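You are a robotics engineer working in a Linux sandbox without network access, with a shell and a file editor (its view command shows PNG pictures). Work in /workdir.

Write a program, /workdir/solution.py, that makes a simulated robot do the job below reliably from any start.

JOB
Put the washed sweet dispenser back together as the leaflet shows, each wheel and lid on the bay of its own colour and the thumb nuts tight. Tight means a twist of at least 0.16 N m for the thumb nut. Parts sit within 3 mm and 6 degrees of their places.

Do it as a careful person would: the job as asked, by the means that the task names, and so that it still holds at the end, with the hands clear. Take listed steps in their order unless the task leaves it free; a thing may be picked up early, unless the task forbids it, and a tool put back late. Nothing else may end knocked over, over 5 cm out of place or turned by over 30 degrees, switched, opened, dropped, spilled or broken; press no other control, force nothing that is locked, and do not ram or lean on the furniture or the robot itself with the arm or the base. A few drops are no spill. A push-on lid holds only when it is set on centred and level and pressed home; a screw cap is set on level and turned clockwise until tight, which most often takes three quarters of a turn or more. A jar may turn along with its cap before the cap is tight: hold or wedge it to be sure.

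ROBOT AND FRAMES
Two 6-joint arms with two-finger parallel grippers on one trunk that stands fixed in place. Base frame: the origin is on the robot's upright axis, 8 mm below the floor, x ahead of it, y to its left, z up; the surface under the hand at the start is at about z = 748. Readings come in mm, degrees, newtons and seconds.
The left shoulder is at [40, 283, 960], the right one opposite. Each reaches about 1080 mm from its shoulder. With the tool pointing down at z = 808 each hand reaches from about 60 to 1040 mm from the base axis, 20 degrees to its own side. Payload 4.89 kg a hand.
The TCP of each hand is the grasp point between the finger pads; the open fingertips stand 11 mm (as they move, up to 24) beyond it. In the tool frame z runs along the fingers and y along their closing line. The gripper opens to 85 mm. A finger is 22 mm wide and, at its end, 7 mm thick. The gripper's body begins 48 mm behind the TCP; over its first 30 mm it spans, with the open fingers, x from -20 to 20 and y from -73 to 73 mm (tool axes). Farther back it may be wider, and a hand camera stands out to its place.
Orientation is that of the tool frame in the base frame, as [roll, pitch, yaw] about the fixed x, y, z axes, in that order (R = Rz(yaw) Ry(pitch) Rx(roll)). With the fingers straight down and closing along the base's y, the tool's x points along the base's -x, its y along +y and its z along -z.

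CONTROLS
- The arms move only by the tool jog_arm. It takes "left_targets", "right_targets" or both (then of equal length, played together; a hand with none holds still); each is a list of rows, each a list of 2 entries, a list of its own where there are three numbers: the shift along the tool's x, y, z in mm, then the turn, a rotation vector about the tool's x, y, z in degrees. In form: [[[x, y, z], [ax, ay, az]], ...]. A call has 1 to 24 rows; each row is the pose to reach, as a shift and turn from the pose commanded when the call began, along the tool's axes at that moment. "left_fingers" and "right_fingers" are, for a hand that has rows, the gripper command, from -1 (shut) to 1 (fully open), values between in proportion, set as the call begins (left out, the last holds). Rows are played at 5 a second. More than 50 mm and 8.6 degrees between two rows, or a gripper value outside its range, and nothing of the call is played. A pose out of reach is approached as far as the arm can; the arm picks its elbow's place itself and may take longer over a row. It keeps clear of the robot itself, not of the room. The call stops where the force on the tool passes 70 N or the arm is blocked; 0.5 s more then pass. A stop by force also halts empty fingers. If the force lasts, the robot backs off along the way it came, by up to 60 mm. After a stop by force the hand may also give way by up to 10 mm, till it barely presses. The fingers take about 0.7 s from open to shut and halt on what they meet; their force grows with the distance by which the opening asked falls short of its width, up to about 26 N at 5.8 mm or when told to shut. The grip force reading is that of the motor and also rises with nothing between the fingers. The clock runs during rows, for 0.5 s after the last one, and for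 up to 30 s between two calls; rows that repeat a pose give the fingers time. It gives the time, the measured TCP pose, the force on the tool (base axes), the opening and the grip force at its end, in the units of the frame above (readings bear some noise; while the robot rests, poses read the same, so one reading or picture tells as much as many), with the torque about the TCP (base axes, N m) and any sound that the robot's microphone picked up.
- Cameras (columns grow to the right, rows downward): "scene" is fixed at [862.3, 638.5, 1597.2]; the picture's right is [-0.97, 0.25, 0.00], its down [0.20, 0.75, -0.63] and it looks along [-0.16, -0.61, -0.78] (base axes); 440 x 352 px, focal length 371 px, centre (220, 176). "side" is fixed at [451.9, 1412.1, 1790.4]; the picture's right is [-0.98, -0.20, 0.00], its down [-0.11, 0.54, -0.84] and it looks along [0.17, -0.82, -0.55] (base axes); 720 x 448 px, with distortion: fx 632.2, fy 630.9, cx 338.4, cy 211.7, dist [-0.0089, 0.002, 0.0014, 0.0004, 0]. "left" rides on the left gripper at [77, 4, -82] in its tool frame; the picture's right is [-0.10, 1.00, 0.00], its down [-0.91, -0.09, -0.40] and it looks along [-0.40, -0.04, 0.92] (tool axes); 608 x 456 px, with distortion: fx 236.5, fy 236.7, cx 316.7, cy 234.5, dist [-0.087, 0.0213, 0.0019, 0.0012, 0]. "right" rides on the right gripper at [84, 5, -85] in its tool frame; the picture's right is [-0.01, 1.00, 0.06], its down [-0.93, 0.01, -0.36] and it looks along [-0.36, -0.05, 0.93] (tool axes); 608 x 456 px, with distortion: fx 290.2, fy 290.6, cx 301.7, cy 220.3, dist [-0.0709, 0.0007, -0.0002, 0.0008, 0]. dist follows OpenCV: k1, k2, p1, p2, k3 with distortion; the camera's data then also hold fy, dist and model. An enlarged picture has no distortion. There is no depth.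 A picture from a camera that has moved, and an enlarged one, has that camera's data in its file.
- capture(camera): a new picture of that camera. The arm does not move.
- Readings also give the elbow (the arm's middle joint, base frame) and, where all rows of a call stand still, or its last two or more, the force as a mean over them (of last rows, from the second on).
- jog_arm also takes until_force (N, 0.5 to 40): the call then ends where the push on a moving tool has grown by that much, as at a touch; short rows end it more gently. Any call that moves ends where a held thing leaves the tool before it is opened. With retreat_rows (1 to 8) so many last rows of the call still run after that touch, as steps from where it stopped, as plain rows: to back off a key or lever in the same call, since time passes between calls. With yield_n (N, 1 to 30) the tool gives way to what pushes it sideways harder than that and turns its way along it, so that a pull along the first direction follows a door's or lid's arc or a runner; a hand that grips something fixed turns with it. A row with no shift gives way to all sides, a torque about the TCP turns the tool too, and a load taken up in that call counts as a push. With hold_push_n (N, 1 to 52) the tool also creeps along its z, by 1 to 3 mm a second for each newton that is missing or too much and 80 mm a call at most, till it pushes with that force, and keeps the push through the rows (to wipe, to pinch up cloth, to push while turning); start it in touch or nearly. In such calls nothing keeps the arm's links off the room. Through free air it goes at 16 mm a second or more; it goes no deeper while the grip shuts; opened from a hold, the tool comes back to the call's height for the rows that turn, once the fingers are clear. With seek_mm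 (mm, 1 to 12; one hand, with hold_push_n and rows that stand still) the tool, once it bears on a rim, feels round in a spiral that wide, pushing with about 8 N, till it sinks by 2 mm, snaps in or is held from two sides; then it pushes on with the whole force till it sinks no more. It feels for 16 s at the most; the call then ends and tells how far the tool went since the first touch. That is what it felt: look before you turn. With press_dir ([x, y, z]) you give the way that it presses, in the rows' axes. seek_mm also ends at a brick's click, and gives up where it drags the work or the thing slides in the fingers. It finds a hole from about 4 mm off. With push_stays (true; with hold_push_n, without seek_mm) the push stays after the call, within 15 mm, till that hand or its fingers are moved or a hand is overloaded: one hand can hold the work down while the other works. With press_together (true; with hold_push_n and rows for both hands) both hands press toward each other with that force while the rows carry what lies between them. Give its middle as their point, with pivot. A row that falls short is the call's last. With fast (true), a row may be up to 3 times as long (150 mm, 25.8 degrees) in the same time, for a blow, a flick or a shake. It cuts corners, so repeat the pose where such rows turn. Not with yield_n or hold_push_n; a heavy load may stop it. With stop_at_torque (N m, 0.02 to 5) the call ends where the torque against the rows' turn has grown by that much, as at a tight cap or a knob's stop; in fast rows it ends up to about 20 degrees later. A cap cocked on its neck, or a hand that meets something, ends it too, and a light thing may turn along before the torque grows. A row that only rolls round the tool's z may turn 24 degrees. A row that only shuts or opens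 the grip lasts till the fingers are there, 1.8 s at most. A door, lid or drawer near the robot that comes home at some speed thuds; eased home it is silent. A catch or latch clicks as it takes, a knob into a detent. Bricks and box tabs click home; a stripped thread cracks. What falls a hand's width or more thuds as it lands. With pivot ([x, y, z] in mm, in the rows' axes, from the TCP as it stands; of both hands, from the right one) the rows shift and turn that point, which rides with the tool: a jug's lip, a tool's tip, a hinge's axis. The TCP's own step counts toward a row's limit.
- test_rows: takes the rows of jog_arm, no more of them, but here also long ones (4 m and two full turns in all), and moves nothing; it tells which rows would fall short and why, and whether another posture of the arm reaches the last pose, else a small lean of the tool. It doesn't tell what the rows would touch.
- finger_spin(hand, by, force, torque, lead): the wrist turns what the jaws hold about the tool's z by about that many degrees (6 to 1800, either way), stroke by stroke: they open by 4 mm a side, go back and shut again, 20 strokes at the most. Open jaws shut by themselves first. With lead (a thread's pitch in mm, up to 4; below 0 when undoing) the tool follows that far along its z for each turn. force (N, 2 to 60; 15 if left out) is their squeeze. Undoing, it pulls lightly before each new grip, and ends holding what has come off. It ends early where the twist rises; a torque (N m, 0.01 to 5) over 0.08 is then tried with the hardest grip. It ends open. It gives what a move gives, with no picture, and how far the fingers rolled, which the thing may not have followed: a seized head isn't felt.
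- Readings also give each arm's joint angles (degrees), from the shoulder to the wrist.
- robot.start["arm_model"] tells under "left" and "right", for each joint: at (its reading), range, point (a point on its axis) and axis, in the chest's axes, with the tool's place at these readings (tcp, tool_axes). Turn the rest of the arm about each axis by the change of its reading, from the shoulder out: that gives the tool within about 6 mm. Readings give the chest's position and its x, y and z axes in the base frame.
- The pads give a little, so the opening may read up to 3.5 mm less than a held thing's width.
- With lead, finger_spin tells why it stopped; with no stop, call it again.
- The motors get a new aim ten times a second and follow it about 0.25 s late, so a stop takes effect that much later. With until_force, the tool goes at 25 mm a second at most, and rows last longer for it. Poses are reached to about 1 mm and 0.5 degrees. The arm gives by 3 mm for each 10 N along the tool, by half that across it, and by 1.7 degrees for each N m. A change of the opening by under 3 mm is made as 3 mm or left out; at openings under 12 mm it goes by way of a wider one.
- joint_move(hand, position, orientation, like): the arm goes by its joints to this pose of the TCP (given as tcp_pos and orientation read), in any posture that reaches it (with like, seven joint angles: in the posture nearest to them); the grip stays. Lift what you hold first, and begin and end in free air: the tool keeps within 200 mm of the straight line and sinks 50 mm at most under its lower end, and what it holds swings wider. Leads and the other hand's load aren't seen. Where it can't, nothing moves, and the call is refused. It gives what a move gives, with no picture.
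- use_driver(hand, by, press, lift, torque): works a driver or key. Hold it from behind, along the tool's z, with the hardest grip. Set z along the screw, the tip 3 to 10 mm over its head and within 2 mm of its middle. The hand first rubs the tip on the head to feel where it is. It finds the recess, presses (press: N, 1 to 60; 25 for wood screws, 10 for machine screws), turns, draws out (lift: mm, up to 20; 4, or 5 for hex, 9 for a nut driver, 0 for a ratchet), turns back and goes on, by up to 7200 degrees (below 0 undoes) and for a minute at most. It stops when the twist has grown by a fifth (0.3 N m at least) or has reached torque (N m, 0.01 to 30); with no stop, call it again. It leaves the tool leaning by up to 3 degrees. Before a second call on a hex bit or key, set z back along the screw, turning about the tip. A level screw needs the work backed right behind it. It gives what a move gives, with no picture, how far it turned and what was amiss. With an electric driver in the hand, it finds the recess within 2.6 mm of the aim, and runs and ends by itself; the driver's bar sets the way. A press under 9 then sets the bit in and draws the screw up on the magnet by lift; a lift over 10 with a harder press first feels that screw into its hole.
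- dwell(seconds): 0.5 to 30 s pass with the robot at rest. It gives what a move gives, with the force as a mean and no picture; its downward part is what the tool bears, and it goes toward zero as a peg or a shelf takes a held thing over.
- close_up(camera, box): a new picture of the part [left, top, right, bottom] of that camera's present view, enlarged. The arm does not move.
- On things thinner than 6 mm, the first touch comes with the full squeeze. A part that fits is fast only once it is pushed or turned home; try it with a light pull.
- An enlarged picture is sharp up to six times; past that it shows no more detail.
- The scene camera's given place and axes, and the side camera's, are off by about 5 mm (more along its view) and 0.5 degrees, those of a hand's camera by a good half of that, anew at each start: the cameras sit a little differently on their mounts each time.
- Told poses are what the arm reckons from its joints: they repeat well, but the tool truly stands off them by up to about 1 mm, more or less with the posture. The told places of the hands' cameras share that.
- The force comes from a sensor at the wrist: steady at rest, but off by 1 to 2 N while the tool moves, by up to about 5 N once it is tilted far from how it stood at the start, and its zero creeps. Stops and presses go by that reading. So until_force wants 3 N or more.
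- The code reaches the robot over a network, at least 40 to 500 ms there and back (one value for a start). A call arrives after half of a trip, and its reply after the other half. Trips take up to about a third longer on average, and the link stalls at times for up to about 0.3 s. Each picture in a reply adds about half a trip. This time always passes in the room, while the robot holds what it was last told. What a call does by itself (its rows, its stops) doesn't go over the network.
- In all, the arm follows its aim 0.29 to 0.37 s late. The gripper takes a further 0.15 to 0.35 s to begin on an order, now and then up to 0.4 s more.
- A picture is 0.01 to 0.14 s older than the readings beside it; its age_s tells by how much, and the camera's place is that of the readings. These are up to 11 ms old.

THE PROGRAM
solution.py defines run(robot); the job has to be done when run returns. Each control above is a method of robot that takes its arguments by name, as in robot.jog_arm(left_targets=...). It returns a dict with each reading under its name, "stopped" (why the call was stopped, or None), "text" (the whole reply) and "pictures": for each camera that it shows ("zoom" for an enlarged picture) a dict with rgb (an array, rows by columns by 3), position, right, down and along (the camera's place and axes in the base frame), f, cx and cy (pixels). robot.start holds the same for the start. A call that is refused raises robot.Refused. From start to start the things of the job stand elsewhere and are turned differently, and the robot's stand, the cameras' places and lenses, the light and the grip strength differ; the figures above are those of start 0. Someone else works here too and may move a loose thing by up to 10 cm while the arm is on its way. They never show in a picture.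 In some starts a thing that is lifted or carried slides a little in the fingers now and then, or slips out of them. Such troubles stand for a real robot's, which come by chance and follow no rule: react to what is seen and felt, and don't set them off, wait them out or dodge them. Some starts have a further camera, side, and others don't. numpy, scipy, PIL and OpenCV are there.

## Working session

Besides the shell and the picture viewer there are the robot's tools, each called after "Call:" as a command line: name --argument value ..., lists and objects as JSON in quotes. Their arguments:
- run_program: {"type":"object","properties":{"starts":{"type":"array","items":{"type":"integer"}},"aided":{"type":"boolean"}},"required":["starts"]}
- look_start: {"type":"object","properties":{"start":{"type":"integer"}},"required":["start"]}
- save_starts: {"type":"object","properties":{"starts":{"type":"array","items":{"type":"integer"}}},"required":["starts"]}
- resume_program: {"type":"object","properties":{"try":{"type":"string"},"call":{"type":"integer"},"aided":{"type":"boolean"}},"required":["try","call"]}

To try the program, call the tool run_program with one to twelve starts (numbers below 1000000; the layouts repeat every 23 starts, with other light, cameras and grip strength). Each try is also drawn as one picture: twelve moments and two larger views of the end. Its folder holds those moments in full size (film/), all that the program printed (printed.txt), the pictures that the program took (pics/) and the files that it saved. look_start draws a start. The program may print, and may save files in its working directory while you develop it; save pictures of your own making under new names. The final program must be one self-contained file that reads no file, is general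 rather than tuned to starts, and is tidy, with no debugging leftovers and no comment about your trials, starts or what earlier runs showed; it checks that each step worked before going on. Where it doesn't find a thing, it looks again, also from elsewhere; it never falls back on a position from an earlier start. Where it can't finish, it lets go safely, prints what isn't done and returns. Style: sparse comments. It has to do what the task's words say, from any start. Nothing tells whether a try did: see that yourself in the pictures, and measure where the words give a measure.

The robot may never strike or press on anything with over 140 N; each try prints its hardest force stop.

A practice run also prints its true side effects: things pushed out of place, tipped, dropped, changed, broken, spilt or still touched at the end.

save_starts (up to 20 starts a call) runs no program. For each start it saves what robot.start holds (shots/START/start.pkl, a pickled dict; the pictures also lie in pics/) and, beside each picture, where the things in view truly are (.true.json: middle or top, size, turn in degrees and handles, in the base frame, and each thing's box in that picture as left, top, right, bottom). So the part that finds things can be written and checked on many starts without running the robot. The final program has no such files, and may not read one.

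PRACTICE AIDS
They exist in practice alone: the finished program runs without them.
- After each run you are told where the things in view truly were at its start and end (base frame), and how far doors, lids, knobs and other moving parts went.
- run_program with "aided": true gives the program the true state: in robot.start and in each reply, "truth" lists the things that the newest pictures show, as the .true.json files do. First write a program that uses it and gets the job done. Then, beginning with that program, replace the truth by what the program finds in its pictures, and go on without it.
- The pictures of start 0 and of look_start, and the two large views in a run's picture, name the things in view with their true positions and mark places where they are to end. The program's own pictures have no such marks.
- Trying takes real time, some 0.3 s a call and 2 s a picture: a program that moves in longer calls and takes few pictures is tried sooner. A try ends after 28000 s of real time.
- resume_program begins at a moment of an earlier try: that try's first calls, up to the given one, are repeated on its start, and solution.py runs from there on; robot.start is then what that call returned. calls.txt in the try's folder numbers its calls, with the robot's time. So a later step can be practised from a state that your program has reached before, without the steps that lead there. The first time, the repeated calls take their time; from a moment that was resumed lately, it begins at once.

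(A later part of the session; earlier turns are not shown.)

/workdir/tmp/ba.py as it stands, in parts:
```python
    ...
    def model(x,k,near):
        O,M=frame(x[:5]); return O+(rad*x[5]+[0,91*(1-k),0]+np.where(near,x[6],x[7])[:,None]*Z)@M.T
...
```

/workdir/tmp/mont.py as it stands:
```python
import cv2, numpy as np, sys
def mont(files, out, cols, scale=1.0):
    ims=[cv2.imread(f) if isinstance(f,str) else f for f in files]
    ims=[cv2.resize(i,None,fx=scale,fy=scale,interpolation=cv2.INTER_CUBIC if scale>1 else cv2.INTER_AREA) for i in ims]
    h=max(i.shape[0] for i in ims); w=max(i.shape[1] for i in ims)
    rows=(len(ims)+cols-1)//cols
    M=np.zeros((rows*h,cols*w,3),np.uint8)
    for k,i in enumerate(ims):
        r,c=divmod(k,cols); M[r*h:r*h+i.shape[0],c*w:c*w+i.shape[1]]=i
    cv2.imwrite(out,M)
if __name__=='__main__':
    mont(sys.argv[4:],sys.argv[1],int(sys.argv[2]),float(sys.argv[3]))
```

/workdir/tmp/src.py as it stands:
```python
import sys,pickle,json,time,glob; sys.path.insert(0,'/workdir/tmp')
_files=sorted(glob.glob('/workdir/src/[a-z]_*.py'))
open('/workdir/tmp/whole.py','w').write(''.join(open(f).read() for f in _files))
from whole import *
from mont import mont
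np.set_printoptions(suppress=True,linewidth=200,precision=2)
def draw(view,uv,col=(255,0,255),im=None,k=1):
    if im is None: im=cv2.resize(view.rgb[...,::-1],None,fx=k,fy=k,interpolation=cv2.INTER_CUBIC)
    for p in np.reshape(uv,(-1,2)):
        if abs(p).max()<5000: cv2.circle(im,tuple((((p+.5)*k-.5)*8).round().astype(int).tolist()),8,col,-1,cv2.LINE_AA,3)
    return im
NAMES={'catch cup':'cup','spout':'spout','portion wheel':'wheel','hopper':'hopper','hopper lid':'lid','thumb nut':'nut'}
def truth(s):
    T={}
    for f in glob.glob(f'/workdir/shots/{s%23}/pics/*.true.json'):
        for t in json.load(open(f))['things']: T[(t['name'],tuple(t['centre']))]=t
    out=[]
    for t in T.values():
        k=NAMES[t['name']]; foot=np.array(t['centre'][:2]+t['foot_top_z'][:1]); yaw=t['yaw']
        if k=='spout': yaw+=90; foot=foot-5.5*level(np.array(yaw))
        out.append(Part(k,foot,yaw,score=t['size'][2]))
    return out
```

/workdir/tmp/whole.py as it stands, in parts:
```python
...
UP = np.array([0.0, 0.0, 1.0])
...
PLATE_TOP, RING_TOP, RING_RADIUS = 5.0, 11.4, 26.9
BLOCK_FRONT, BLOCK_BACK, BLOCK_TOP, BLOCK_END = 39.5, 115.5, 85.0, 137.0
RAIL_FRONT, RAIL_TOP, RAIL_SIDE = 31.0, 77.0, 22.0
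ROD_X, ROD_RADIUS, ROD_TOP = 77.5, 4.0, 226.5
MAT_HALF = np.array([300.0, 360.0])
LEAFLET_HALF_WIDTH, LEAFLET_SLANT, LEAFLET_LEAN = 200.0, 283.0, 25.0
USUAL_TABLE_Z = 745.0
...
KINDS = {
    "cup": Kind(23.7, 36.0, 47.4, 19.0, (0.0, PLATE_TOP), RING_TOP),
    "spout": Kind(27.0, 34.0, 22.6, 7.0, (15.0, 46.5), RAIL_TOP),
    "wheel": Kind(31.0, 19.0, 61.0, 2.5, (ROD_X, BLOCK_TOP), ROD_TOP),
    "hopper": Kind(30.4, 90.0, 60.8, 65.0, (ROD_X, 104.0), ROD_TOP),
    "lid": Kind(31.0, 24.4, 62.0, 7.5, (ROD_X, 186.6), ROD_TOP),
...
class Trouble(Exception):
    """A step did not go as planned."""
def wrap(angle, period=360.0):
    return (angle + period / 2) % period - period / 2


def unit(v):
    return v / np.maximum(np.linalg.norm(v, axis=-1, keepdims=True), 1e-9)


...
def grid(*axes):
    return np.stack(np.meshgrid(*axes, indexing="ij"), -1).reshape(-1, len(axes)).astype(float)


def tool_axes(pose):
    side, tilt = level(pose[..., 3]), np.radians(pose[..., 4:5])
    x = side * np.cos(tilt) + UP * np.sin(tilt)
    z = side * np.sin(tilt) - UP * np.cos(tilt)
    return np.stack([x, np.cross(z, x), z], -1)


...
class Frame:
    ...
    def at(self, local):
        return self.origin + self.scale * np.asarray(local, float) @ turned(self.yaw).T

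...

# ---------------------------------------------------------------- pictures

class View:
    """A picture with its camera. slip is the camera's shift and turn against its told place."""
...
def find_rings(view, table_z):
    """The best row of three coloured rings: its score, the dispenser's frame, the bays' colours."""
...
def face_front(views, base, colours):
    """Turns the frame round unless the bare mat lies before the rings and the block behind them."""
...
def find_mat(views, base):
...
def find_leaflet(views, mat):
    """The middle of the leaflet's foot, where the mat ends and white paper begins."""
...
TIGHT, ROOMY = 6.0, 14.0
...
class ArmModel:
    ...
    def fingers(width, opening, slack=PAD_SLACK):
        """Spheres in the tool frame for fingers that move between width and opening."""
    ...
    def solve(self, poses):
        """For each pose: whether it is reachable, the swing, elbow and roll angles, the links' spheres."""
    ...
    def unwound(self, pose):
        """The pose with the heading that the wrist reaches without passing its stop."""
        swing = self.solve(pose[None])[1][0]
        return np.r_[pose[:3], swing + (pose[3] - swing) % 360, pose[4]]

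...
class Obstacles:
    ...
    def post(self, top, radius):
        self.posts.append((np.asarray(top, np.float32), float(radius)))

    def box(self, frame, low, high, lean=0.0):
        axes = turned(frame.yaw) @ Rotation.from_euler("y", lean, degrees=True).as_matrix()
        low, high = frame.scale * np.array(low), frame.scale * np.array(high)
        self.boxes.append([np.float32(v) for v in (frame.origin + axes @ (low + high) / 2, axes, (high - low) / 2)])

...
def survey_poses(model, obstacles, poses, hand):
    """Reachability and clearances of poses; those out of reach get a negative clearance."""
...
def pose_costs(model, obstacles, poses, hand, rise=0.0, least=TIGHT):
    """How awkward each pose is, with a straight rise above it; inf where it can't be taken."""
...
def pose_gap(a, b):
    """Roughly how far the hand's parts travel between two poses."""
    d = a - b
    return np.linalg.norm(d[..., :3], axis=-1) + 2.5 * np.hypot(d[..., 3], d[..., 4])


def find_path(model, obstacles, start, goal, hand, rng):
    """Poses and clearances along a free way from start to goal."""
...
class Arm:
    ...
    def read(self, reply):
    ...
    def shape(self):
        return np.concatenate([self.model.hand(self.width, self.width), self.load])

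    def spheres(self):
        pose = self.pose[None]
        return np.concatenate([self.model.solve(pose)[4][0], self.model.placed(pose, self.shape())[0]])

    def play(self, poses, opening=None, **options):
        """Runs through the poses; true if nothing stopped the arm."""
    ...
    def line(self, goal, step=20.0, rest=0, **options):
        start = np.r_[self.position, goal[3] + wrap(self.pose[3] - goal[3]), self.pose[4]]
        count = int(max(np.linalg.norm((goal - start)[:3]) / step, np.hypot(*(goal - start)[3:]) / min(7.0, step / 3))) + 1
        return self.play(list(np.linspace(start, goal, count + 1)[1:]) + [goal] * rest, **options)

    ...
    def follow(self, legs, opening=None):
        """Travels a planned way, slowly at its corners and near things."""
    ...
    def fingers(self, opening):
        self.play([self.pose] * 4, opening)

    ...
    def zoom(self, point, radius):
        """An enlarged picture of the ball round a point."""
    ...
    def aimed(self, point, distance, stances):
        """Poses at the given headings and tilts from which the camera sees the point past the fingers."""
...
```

View /workdir/tmp/a.png

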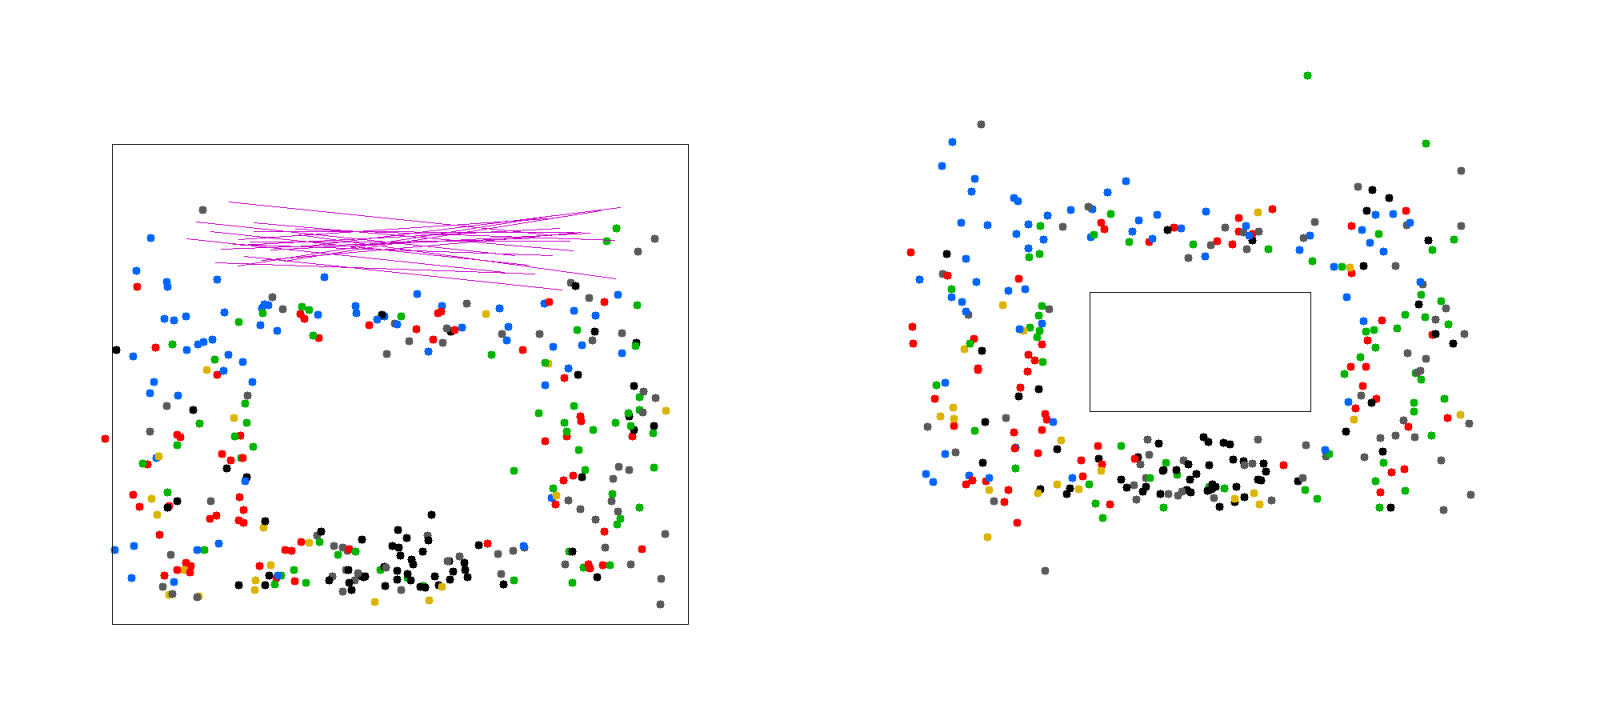

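```bash
cd /workdir && cat > src/g_bench.py <<'E'
# ---------------------------------------------------------------- the bench

class Bench:
    """What is known of the room, and the ways to move and look about in it."""

    def __init__(self, robot):
        self.robot, self.rng = robot, np.random.default_rng(0)
        self.arms = [Arm(robot, side) for side in ("right", "left")]
        self.parts, self.surveyed, self.busy = [], False, None
        views = [View(picture) for camera, picture in robot.start["pictures"].items() if camera != "side"]
        _, base, colours = max((find_rings(view, USUAL_TABLE_Z) for view in views), key=lambda found: found[0])
        self.base, self.colours = face_front(views, base, colours)
        self.mat = find_mat(views, self.base)
        self.leaflet = find_leaflet(views, self.mat)
        self.start_views = views

    @property
    def table(self):
        return self.base.origin[2] - PLATE_RISE

    def obstacles(self, arm, without=None):
        room = Obstacles(self.table if self.surveyed else self.table + 275)
        room.balls = next(other for other in self.arms if other is not arm).spheres() + [0, 0, 0, 25]
        room.box(self.mat, (MAT_HALF[0] + 110, -1500, -800), (1200, 1500, 1500))
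        room.box(self.mat, (-500, -1500, -800), (800, -950, 1500))
        room.box(self.mat, (70, 470, 0), (500, 1500, 300))
        if not self.surveyed:
            return room
        room.box(self.mat, (-400, MAT_HALF[1] + 35, 0), (500, 1500, 70))
        side = LEAFLET_HALF_WIDTH + 15
        room.box(self.leaflet, (-8, -side, -20), (110, side, LEAFLET_SLANT + 12), LEAFLET_LEAN)
        base = arm.base or self.base
        room.box(base, (-34, -BLOCK_END - 2, 0), (BLOCK_FRONT, BLOCK_END + 2, RING_TOP))
        room.box(base, (BLOCK_FRONT, -BLOCK_END, 0), (BLOCK_BACK, BLOCK_END, BLOCK_TOP))
        for y in map(bay_y, range(3)):
            room.box(base, (RAIL_FRONT, y - RAIL_SIDE, 38), (BLOCK_FRONT, y + RAIL_SIDE, RAIL_TOP))
            room.post(base.at([ROD_X, y, ROD_TOP]), ROD_RADIUS)
        for part in self.parts:
            kind = KINDS[part.kind]
            if part is without:
                continue
            if part.kind == "spout":
                room.box(Frame(part.foot, part.yaw, base.scale), (-13.5, -16.5, 0), (24.5, 16.5, kind.height))
            else:
                room.post(part.foot + kind.height * base.scale * UP, kind.radius * base.scale)
        return room

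    def travel(self, arm, goal, without=None, opening=None):
        hand = arm.shape() if opening is None else np.concatenate([arm.shape(), arm.model.hand(opening, opening)])
        arm.follow(find_path(arm.model, self.obstacles(arm, without), arm.pose, goal, hand, self.rng), opening)

    def park(self, arm):
        x, y = grid(np.arange(300, 421, 30.0), arm.model.shoulder[1] * np.array([1.0, 1.15, 1.3, 1.45])).T
        poses = np.c_[x, y, np.full(len(x), self.table + 430), np.full(len(x), 180.0), np.zeros(len(x))]
        cost = pose_costs(arm.model, self.obstacles(arm), poses, arm.shape(), least=30) + (x - abs(y)) / 100
        goal = poses[np.argmin(cost)]
        if np.linalg.norm(arm.position - goal[:3]) > 10:
            self.travel(arm, goal)

    def take_turn(self, arm):
        """Gets the other arm out of the way; an arm's camera is calibrated on its first turn."""
        if self.busy is not arm:
            self.park(next(other for other in self.arms if other is not arm))
            self.busy = arm
        if arm.base is None:
            self.calibrate(arm)

    def outlooks(self, arm, point, distance, room):
        """Poses with a view of the point, their lines of sight and their costs."""
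        poses, sights = arm.aimed(point, distance, grid(np.arange(0, 360, 20.0), np.arange(-35, 66, 10.0)))
        cost = pose_costs(arm.model, room, poses, arm.shape(), least=ROOMY + 4)
        keep = np.isfinite(cost) & (sights[:, 2] < -0.55)
        return poses[keep], sights[keep], cost[keep]

    def calibrate(self, arm):
        centre, room = self.base.at([35, 0, 70]), self.obstacles(arm)
        found = [self.outlooks(arm, centre, distance, room) for distance in (330, 400, 480)]
        poses, sights, cost = (np.concatenate(column) for column in zip(*found))
        poses = np.concatenate([poses + np.c_[aside * tool_axes(poses)[..., 1], 0 * poses[:, :2]] for aside in (-170, 0, 170)])
        axes = tool_axes(poses)
        eyes = poses[:, :3] + axes @ arm.eye
        local = unit(self.base.local(eyes) - [0, 0, PLATE_TOP])
        usable = (pose_costs(arm.model, room, poses, arm.shape(), least=ROOMY + 4) < 6) & (local[:, 0] < 0.2) & (local[:, 2] > 0.68)
        poses, axes, eyes = poses[usable], axes[usable], eyes[usable]
        if len(poses) < 10:
            raise Trouble(f"the {arm.side} hand has no view of the dispenser")
        # Each view tells of the dispenser's place, the camera's shift and the scale; take those that tell most.
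        effects = np.concatenate([np.broadcast_to(np.eye(3), axes.shape), -axes, (eyes - centre)[..., None] / 400], -1)
        lessons, known, chosen = effects.transpose(0, 2, 1) @ effects, 0.01 * np.eye(7), []
        for _ in range(6):
            best = np.argmin(np.trace(np.linalg.inv(known + lessons), axis1=1, axis2=2))
            known = known + lessons[best]
            chosen.append(arm.model.unwound(poses[best]))
        views = []
        for pose in sorted(chosen, key=lambda pose: pose[3], reverse=chosen[0][3] < 0):
            self.travel(arm, pose)
            views.append(arm.zoom(centre, 150))
        self.calibration_views = views
        base = self.base
        if not self.surveyed:
            score, base, colours = max((find_rings(view, base.origin[2]) for view in views[1::2]), key=lambda found: found[0])
            if abs(wrap(base.yaw - self.base.yaw)) > 90:
                base, colours = replace(base, yaw=base.yaw + 180), colours[::-1]
            self.colours = colours
        base, slip, share = calibrate(views, base, self.colours)
        print(arm.side, base, slip.round(2), round(share, 2))
        if share < 0.4:
            raise Trouble("the dispenser was not found")
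        arm.base, arm.slip = base, slip
        if not self.surveyed:
            self.base = base

    def look_down(self, arm, point, distance, radius, shun=()):
        """A picture of the point from as high above it as the arm gets, not along the shunned lines of sight."""
        poses, sights, cost = self.outlooks(arm, point, distance, self.obstacles(arm))
        if not len(poses):
            return None
        poses = np.array([arm.model.unwound(pose) for pose in poses])
        cost = cost / 3 + 25 * (1 + sights[:, 2]) + pose_gap(poses, arm.model.unwound(arm.pose)) / 300
        for sight in shun:
            cost += 10 * (sights @ sight > 0.93)
        self.travel(arm, poses[np.argmin(cost)])
        return arm.zoom(point, radius)

    def survey(self, arm):
        views = []
        for x, y in ((-180, -250), (-190, 0), (-180, 250), (70, 250), (70, 0), (70, -250)):
            views.append(self.look_down(arm, self.mat.at([x, y, 0]), 470, 185))
        return views


E
sed -i 's/^PLATE_TOP, RING_TOP, RING_RADIUS = .*/PLATE_TOP, RING_TOP, RING_RADIUS = 5.0, 11.4, 26.9\nPLATE_RISE = 0.0/' src/a_geometry.py
cat > build.sh <<'E'
#!/bin/bash
# usage: build.sh [tail.py]
cd /workdir
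if [ -n "$1" ]; then cat $(ls src/[a-y]_*.py) "$1" > solution.py; else cat src/[a-z]_*.py > solution.py; fi
python3 -m py_compile solution.py && wc -l solution.py
E
chmod +x build.sh
cat > tmp/x_survey.py <<'E'
import pickle, time
def run(robot):
    b = Bench(robot); log = {}
    try:
        for arm in b.arms:
            arm.line(np.r_[arm.position[:2], max(arm.position[2], 1080), arm.pose[3:]])
        order = sorted(b.arms, key=lambda a: np.linalg.norm(a.model.shoulder[:2] - b.mat.origin[:2]))
        for arm in order:
            t = time.process_time()
            b.take_turn(arm)
            log[arm.side] = dict(cal=[(v.picture, v.hidden) for v in b.calibration_views], base=(arm.base.origin, arm.base.yaw, arm.base.scale), slip=arm.slip)
            if arm is order[0]:
                log['survey'] = (arm.side, [(v.picture, v.hidden) for v in b.survey(arm) if v is not None])
            pads = []
            for w in (85, 30):
                arm.fingers(w); arm.play([arm.pose] * 2)
                pads.append((arm.position, arm.axes, arm.width, arm.zoom(arm.position + arm.axes @ [0, 0, -5], 48).picture))
            arm.fingers(85)
            log[arm.side]['pads'] = pads
            print('cpu', time.process_time() - t)
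    except Trouble as e:
        print('trouble', e)
    finally:
        log['room'] = [(f.origin, f.yaw, f.scale) for f in (b.base, b.mat, b.leaflet)]
        pickle.dump(log, open('log.pkl', 'wb'))
E
cat > tmp/fake.py <<'E'
# kinematic stand-in for the robot: checks planning and call limits offline
from src import *
class Fake:
    class Refused(Exception): pass
    def __init__(s,start):
        s.start=pickle.load(open(f'/workdir/shots/{start}/start.pkl','rb')); s.r={k:v for k,v in s.start.items() if k!='pictures'}; s.t=0; s.calls=0
    def jog_arm(s,**kw):
        for side in ('left','right'):
            rows=kw.get(side+'_targets')
            if rows is None: continue
            assert len(rows)<=24
            p=np.array(s.r[side+'_tcp_pos']); R=Rotation.from_euler('xyz',s.r[side+'_orientation'],degrees=True)
            last=(np.zeros(3),Rotation.identity())
            for sh,rv in rows:
                q=Rotation.from_rotvec(rv,degrees=True)
                assert np.linalg.norm(sh-last[0])<=50 and np.degrees((last[1].inv()*q).magnitude())<=8.6,(sh,rv,last)
                last=(np.array(sh),q)
            s.r[side+'_tcp_pos']=p+R.apply(last[0]); s.r[side+'_orientation']=(R*last[1]).as_euler('xyz',degrees=True)
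            if side+'_fingers' in kw: s.r[side+'_width']=(kw[side+'_fingers']+1)*42.5
            s.t+=len(rows)/5+0.8; s.calls+=1
        return dict(s.r)
    def close_up(s,camera,box):
        return dict(pictures=dict(zoom=dict(s.start['pictures'][camera])))
E
cat > tmp/t.py <<'E'
from fake import *
import whole
whole.calibrate=lambda views,base,colours:(b.base,np.zeros(6),1.0)
fr=whole.find_rings
for s in range(20):
    r=Fake(s); whole.find_rings=fr; b=Bench(r); whole.find_rings=lambda v,z:(1,b.base,b.colours); t=time.time()
    for arm in b.arms: arm.line(np.r_[arm.position[:2], max(arm.position[2], 1080), arm.pose[3:]])
    order = sorted(b.arms, key=lambda a: np.linalg.norm(a.model.shoulder[:2] - b.mat.origin[:2]))
    whole.print=lambda *a:None
    try:
        for arm in order:
            b.take_turn(arm)
            if arm is order[0]: n=sum(v is not None for v in b.survey(arm))
    except Trouble as e: print('trouble',e,arm.side)
    print(s,order[0].side,n,round(r.t),r.calls,round(time.time()-t,1),order[0].pose)
E
python3 tmp/t.py
```

```text
trouble no free way for the arm rightTraceback (most recent call last):
  File "/workdir/tmp/t.py", line 15, in <module>
    print(s,order[0].side,n,round(r.t),r.calls,round(time.time()-t,1),order[0].pose)
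                          ^
NameError: name 'n' is not defined. Did you mean: 'np'?
```

```bash
cd /workdir && cat > tmp/t2.py <<'E'
from fake import *
r=Fake(0); b=Bench(r)
for arm in b.arms:
    print(arm.pose, arm.model.solve(arm.pose[None])[:4], arm.model.shoulder, arm.eye)
    print(survey_poses(arm.model,b.obstacles(arm),arm.pose[None],arm.shape()))
    print(r.start[arm.side+'_joint angles'],r.start[arm.side+'_elbow']); print(arm.model.solve(arm.pose[None])[4][0][[6,7,8,9,22,28,33]])
E
python3 tmp/t2.py
```

```text
[ 660.5 -264.  1078.3  179.9   -0. ] (array([ True]), array([2.1]), array([81.1]), array([2.2])) [  59.8 -420.1  960. ] [ 83.21   4.45 -84.7 ]
(array([[  0.57, 506.8 , 407.16, 703.1 , 353.18,  91.21]]), array([81.1]), array([2.2]))
[2.1, 16.0, 0.0, 81.1, 97.1, 90.0, 2.2] [176.1, -409.0, 1369.0]
[[ 171.67 -277.91 1368.58   62.  ]
 [ 173.79 -335.87 1368.58   62.  ]
 [ 175.99 -395.83 1368.58   62.  ]
 [ 176.72 -415.82 1368.58   44.  ]
 [ 565.22 -394.58 1320.3    44.  ]
 [ 560.57 -267.66 1320.3    45.  ]
 [ 660.5  -264.   1320.3    45.  ]]
[ 516.5  217.6 1087.6  180.     0. ] (array([ True]), array([-8.33]), array([99.04]), array([-8.33])) [ 59.8 419.9 960. ] [ 77.8   4.9 -81.8]
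(array([[   5.48,  747.8 , 1057.27,  509.89,  367.79,   91.21]]), array([99.04]), array([-8.33]))
[8.3, -1.0, 0.0, 99.1, 98.1, 90.0, 8.3] [51.9, 414.0, 1385.2]
[[  33.    284.35 1384.94   62.  ]
 [  41.4   341.74 1384.94   62.  ]
 [  50.09  401.11 1384.94   62.  ]
 [  52.99  420.9  1384.94   44.  ]
 [ 435.95  357.75 1329.6    44.  ]
 [ 417.56  232.09 1329.6    45.  ]
 [ 516.5   217.6  1329.6    45.  ]]
```

```bash
cd /workdir && python3 - <<'E'
p='/workdir/src/g_bench.py'; s=open(p).read()
s=s.replace("room = Obstacles(self.table if self.surveyed else self.table + 275)","room = Obstacles(self.table)")
s=s.replace("""        if not self.surveyed:
            return room
""","""        if not self.surveyed:
            room.box(self.mat, (-330, -400, 0), (500, 1500, 270))
            return room
""")
open(p,'w').write(s)
E
python3 tmp/t.py
```

```text
0 right 6 86 24 1.1 [ 300.   -609.14 1175.    180.      0.  ]
1 right 6 82 24 1.2 [ 330.   -545.87 1175.    180.     -0.  ]
2 right 6 84 23 1.9 [ 330.   -546.13 1175.    180.      0.  ]
3 right 6 81 25 1.2 [ 300. -609. 1175.  180.   -0.]
4 right 6 79 23 2.4 [ 360.   -609.14 1175.    180.     -0.  ]
5 right 6 79 24 1.2 [ 300.   -609.14 1175.    180.      0.  ]
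6 right 6 82 24 1.8 [ 300. -609. 1175.  180.   -0.]
7 right 6 86 25 2.0 [ 300. -609. 1175.  180.   -0.]
8 right 6 79 23 0.9 [ 300.   -608.86 1175.    180.     -0.  ]
9 left 6 81 23 1.0 [ 300.  609. 1175.  180.   -0.]
trouble no free way for the arm left
10 right 6 46 15 13.2 [ 389.59 -191.22 1115.49  -20.     15.  ]
11 left 6 79 23 1.0 [ 300.    608.86 1175.    180.      0.  ]
12 left 6 83 24 1.6 [ 300.    609.29 1175.    180.     -0.  ]
13 right 6 81 23 1.7 [ 330.   -546.13 1175.    180.      0.  ]
14 left 6 80 23 1.2 [ 300.  609. 1175.  180.    0.]
15 left 6 85 24 1.5 [ 300.    609.15 1175.    180.      0.  ]
16 right 6 85 25 1.2 [ 330. -546. 1175.  180.    0.]
17 right 6 80 25 1.2 [ 300.   -609.15 1175.    180.     -0.  ]
18 left 6 80 23 0.9 [ 300.  609. 1175.  180.   -0.]
trouble no free way for the arm left
19 right 6 47 15 11.7 [ 418.37 -219.16 1111.62  -20.     15.  ]
```

```bash
cd /workdir && cat > tmp/t2.py <<'E'
from fake import *
import whole
whole.calibrate=lambda views,base,colours:(b.base,np.zeros(6),1.0)
r=Fake(10); b=Bench(r); whole.find_rings=lambda v,z:(1,b.base,b.colours)
for arm in b.arms: arm.line(np.r_[arm.position[:2], max(arm.position[2], 1080), arm.pose[3:]])
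arm=b.arms[0]; b.take_turn(arm); b.survey(arm)
fp=whole.find_path
def dbg(model,ob,start,goal,hand,rng):
    P=np.linspace(model.unwound(start),model.unwound(goal),8); print(P); print(model.solve(P)[:4]); print(survey_poses(model,ob,P,hand)[0]); raise SystemExit
whole.find_path=dbg
b.park(arm)
E
python3 tmp/t2.py
```

```text
right Frame(origin=array([650.,  36., 745.]), yaw=np.float64(283.0), scale=np.float64(0.9340659340659341)) [0. 0. 0. 0. 0. 0.] 1.0
[[ 389.59 -191.22 1115.49  340.     15.  ]
 [ 376.79 -223.9  1124.    317.14   12.86]
 [ 363.99 -256.58 1132.5   294.29   10.71]
 [ 351.19 -289.27 1141.    271.43    8.57]
 [ 338.39 -321.95 1149.5   248.57    6.43]
 [ 325.6  -354.63 1158.    225.71    4.29]
 [ 312.8  -387.32 1166.5   202.86    2.14]
 [ 300.   -420.   1175.    180.      0.  ]]
(array([ True,  True,  True,  True,  True, False, False, False]), array([ 21.42,  18.27,  13.17,   6.28,  -2.15, -11.9 , -22.65, -33.92]), array([114.35, 112.36, 110.81, 109.95, 109.71, 109.87, 110.13, 110.28]), array([-139.56, -119.49, -101.31,  -85.09,  -70.61,  -57.54,  -45.48,  -33.92]))
[[272.71 110.54  53.54 719.93  92.81 273.57  79.06]
 [271.62 117.04  50.21 741.03 101.51 286.69  77.32]
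 [270.15 130.11  49.06 748.19 110.23 306.73  78.24]
 [267.94 109.96  41.86 764.07 118.96 331.4   80.72]
 [264.81  85.03  28.54 788.4  127.71 343.99  80.65]
 [-99.   -99.   -99.   -99.   -99.   -99.   -99.  ]
 [-99.   -99.   -99.   -99.   -99.   -99.   -99.  ]
 [-99.   -99.   -99.   -99.   -99.   -99.   -99.  ]]
```

```bash
cd /workdir && python3 - <<'E'
p='/workdir/src/g_bench.py'; s=open(p).read()
s=s.replace("grid(np.arange(300, 421, 30.0), arm.model.shoulder[1] * np.array([1.0, 1.15, 1.3, 1.45])).T","grid(np.arange(300, 451, 30.0), arm.model.shoulder[1] * np.arange(0.7, 1.4, 0.1)).T")
s=s.replace("least=30) + (x - abs(y)) / 100","least=25) + (x - abs(y)) / 100")
open(p,'w').write(s)
E
python3 tmp/t.py | cut -c1-80; ./build.sh tmp/x_survey.py
```

```text
0 right 6 86 24 0.9 [ 330.   -546.13 1175.    180.      0.  ]
1 right 6 81 24 1.1 [ 330.   -545.87 1175.    180.     -0.  ]
2 right 6 80 23 1.6 [ 330.   -546.13 1175.    180.      0.  ]
3 right 6 82 26 1.4 [ 330. -546. 1175.  180.   -0.]
4 right 6 78 23 2.2 [ 330.   -546.13 1175.    180.     -0.  ]
5 right 6 78 24 1.1 [ 330.   -546.13 1175.    180.      0.  ]
6 right 6 81 24 1.1 [ 330. -546. 1175.  180.   -0.]
7 right 6 85 25 1.2 [ 330. -546. 1175.  180.   -0.]
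8 right 6 79 23 0.9 [ 330.   -545.87 1175.    180.     -0.  ]
9 left 6 80 23 1.0 [ 330.  546. 1175.  180.   -0.]
10 right 6 81 24 2.0 [ 360. -378. 1175.  180.    0.]
11 left 6 81 24 1.0 [ 330.    545.87 1175.    180.      0.  ]
12 left 6 83 24 1.8 [ 330.    546.26 1175.    180.     -0.  ]
13 right 6 80 23 1.1 [ 330.   -546.13 1175.    180.      0.  ]
14 left 6 78 22 1.2 [ 330.  546. 1175.  180.    0.]
15 left 6 82 24 1.4 [ 330.    546.13 1175.    180.      0.  ]
16 right 6 83 24 1.2 [ 330. -546. 1175.  180.    0.]
17 right 6 80 25 1.2 [ 330.   -546.13 1175.    180.     -0.  ]
18 left 6 80 23 0.9 [ 330.  546. 1175.  180.   -0.]
19 right 6 79 24 1.1 [ 360. -378. 1175.  180.    0.]
865 solution.py
```

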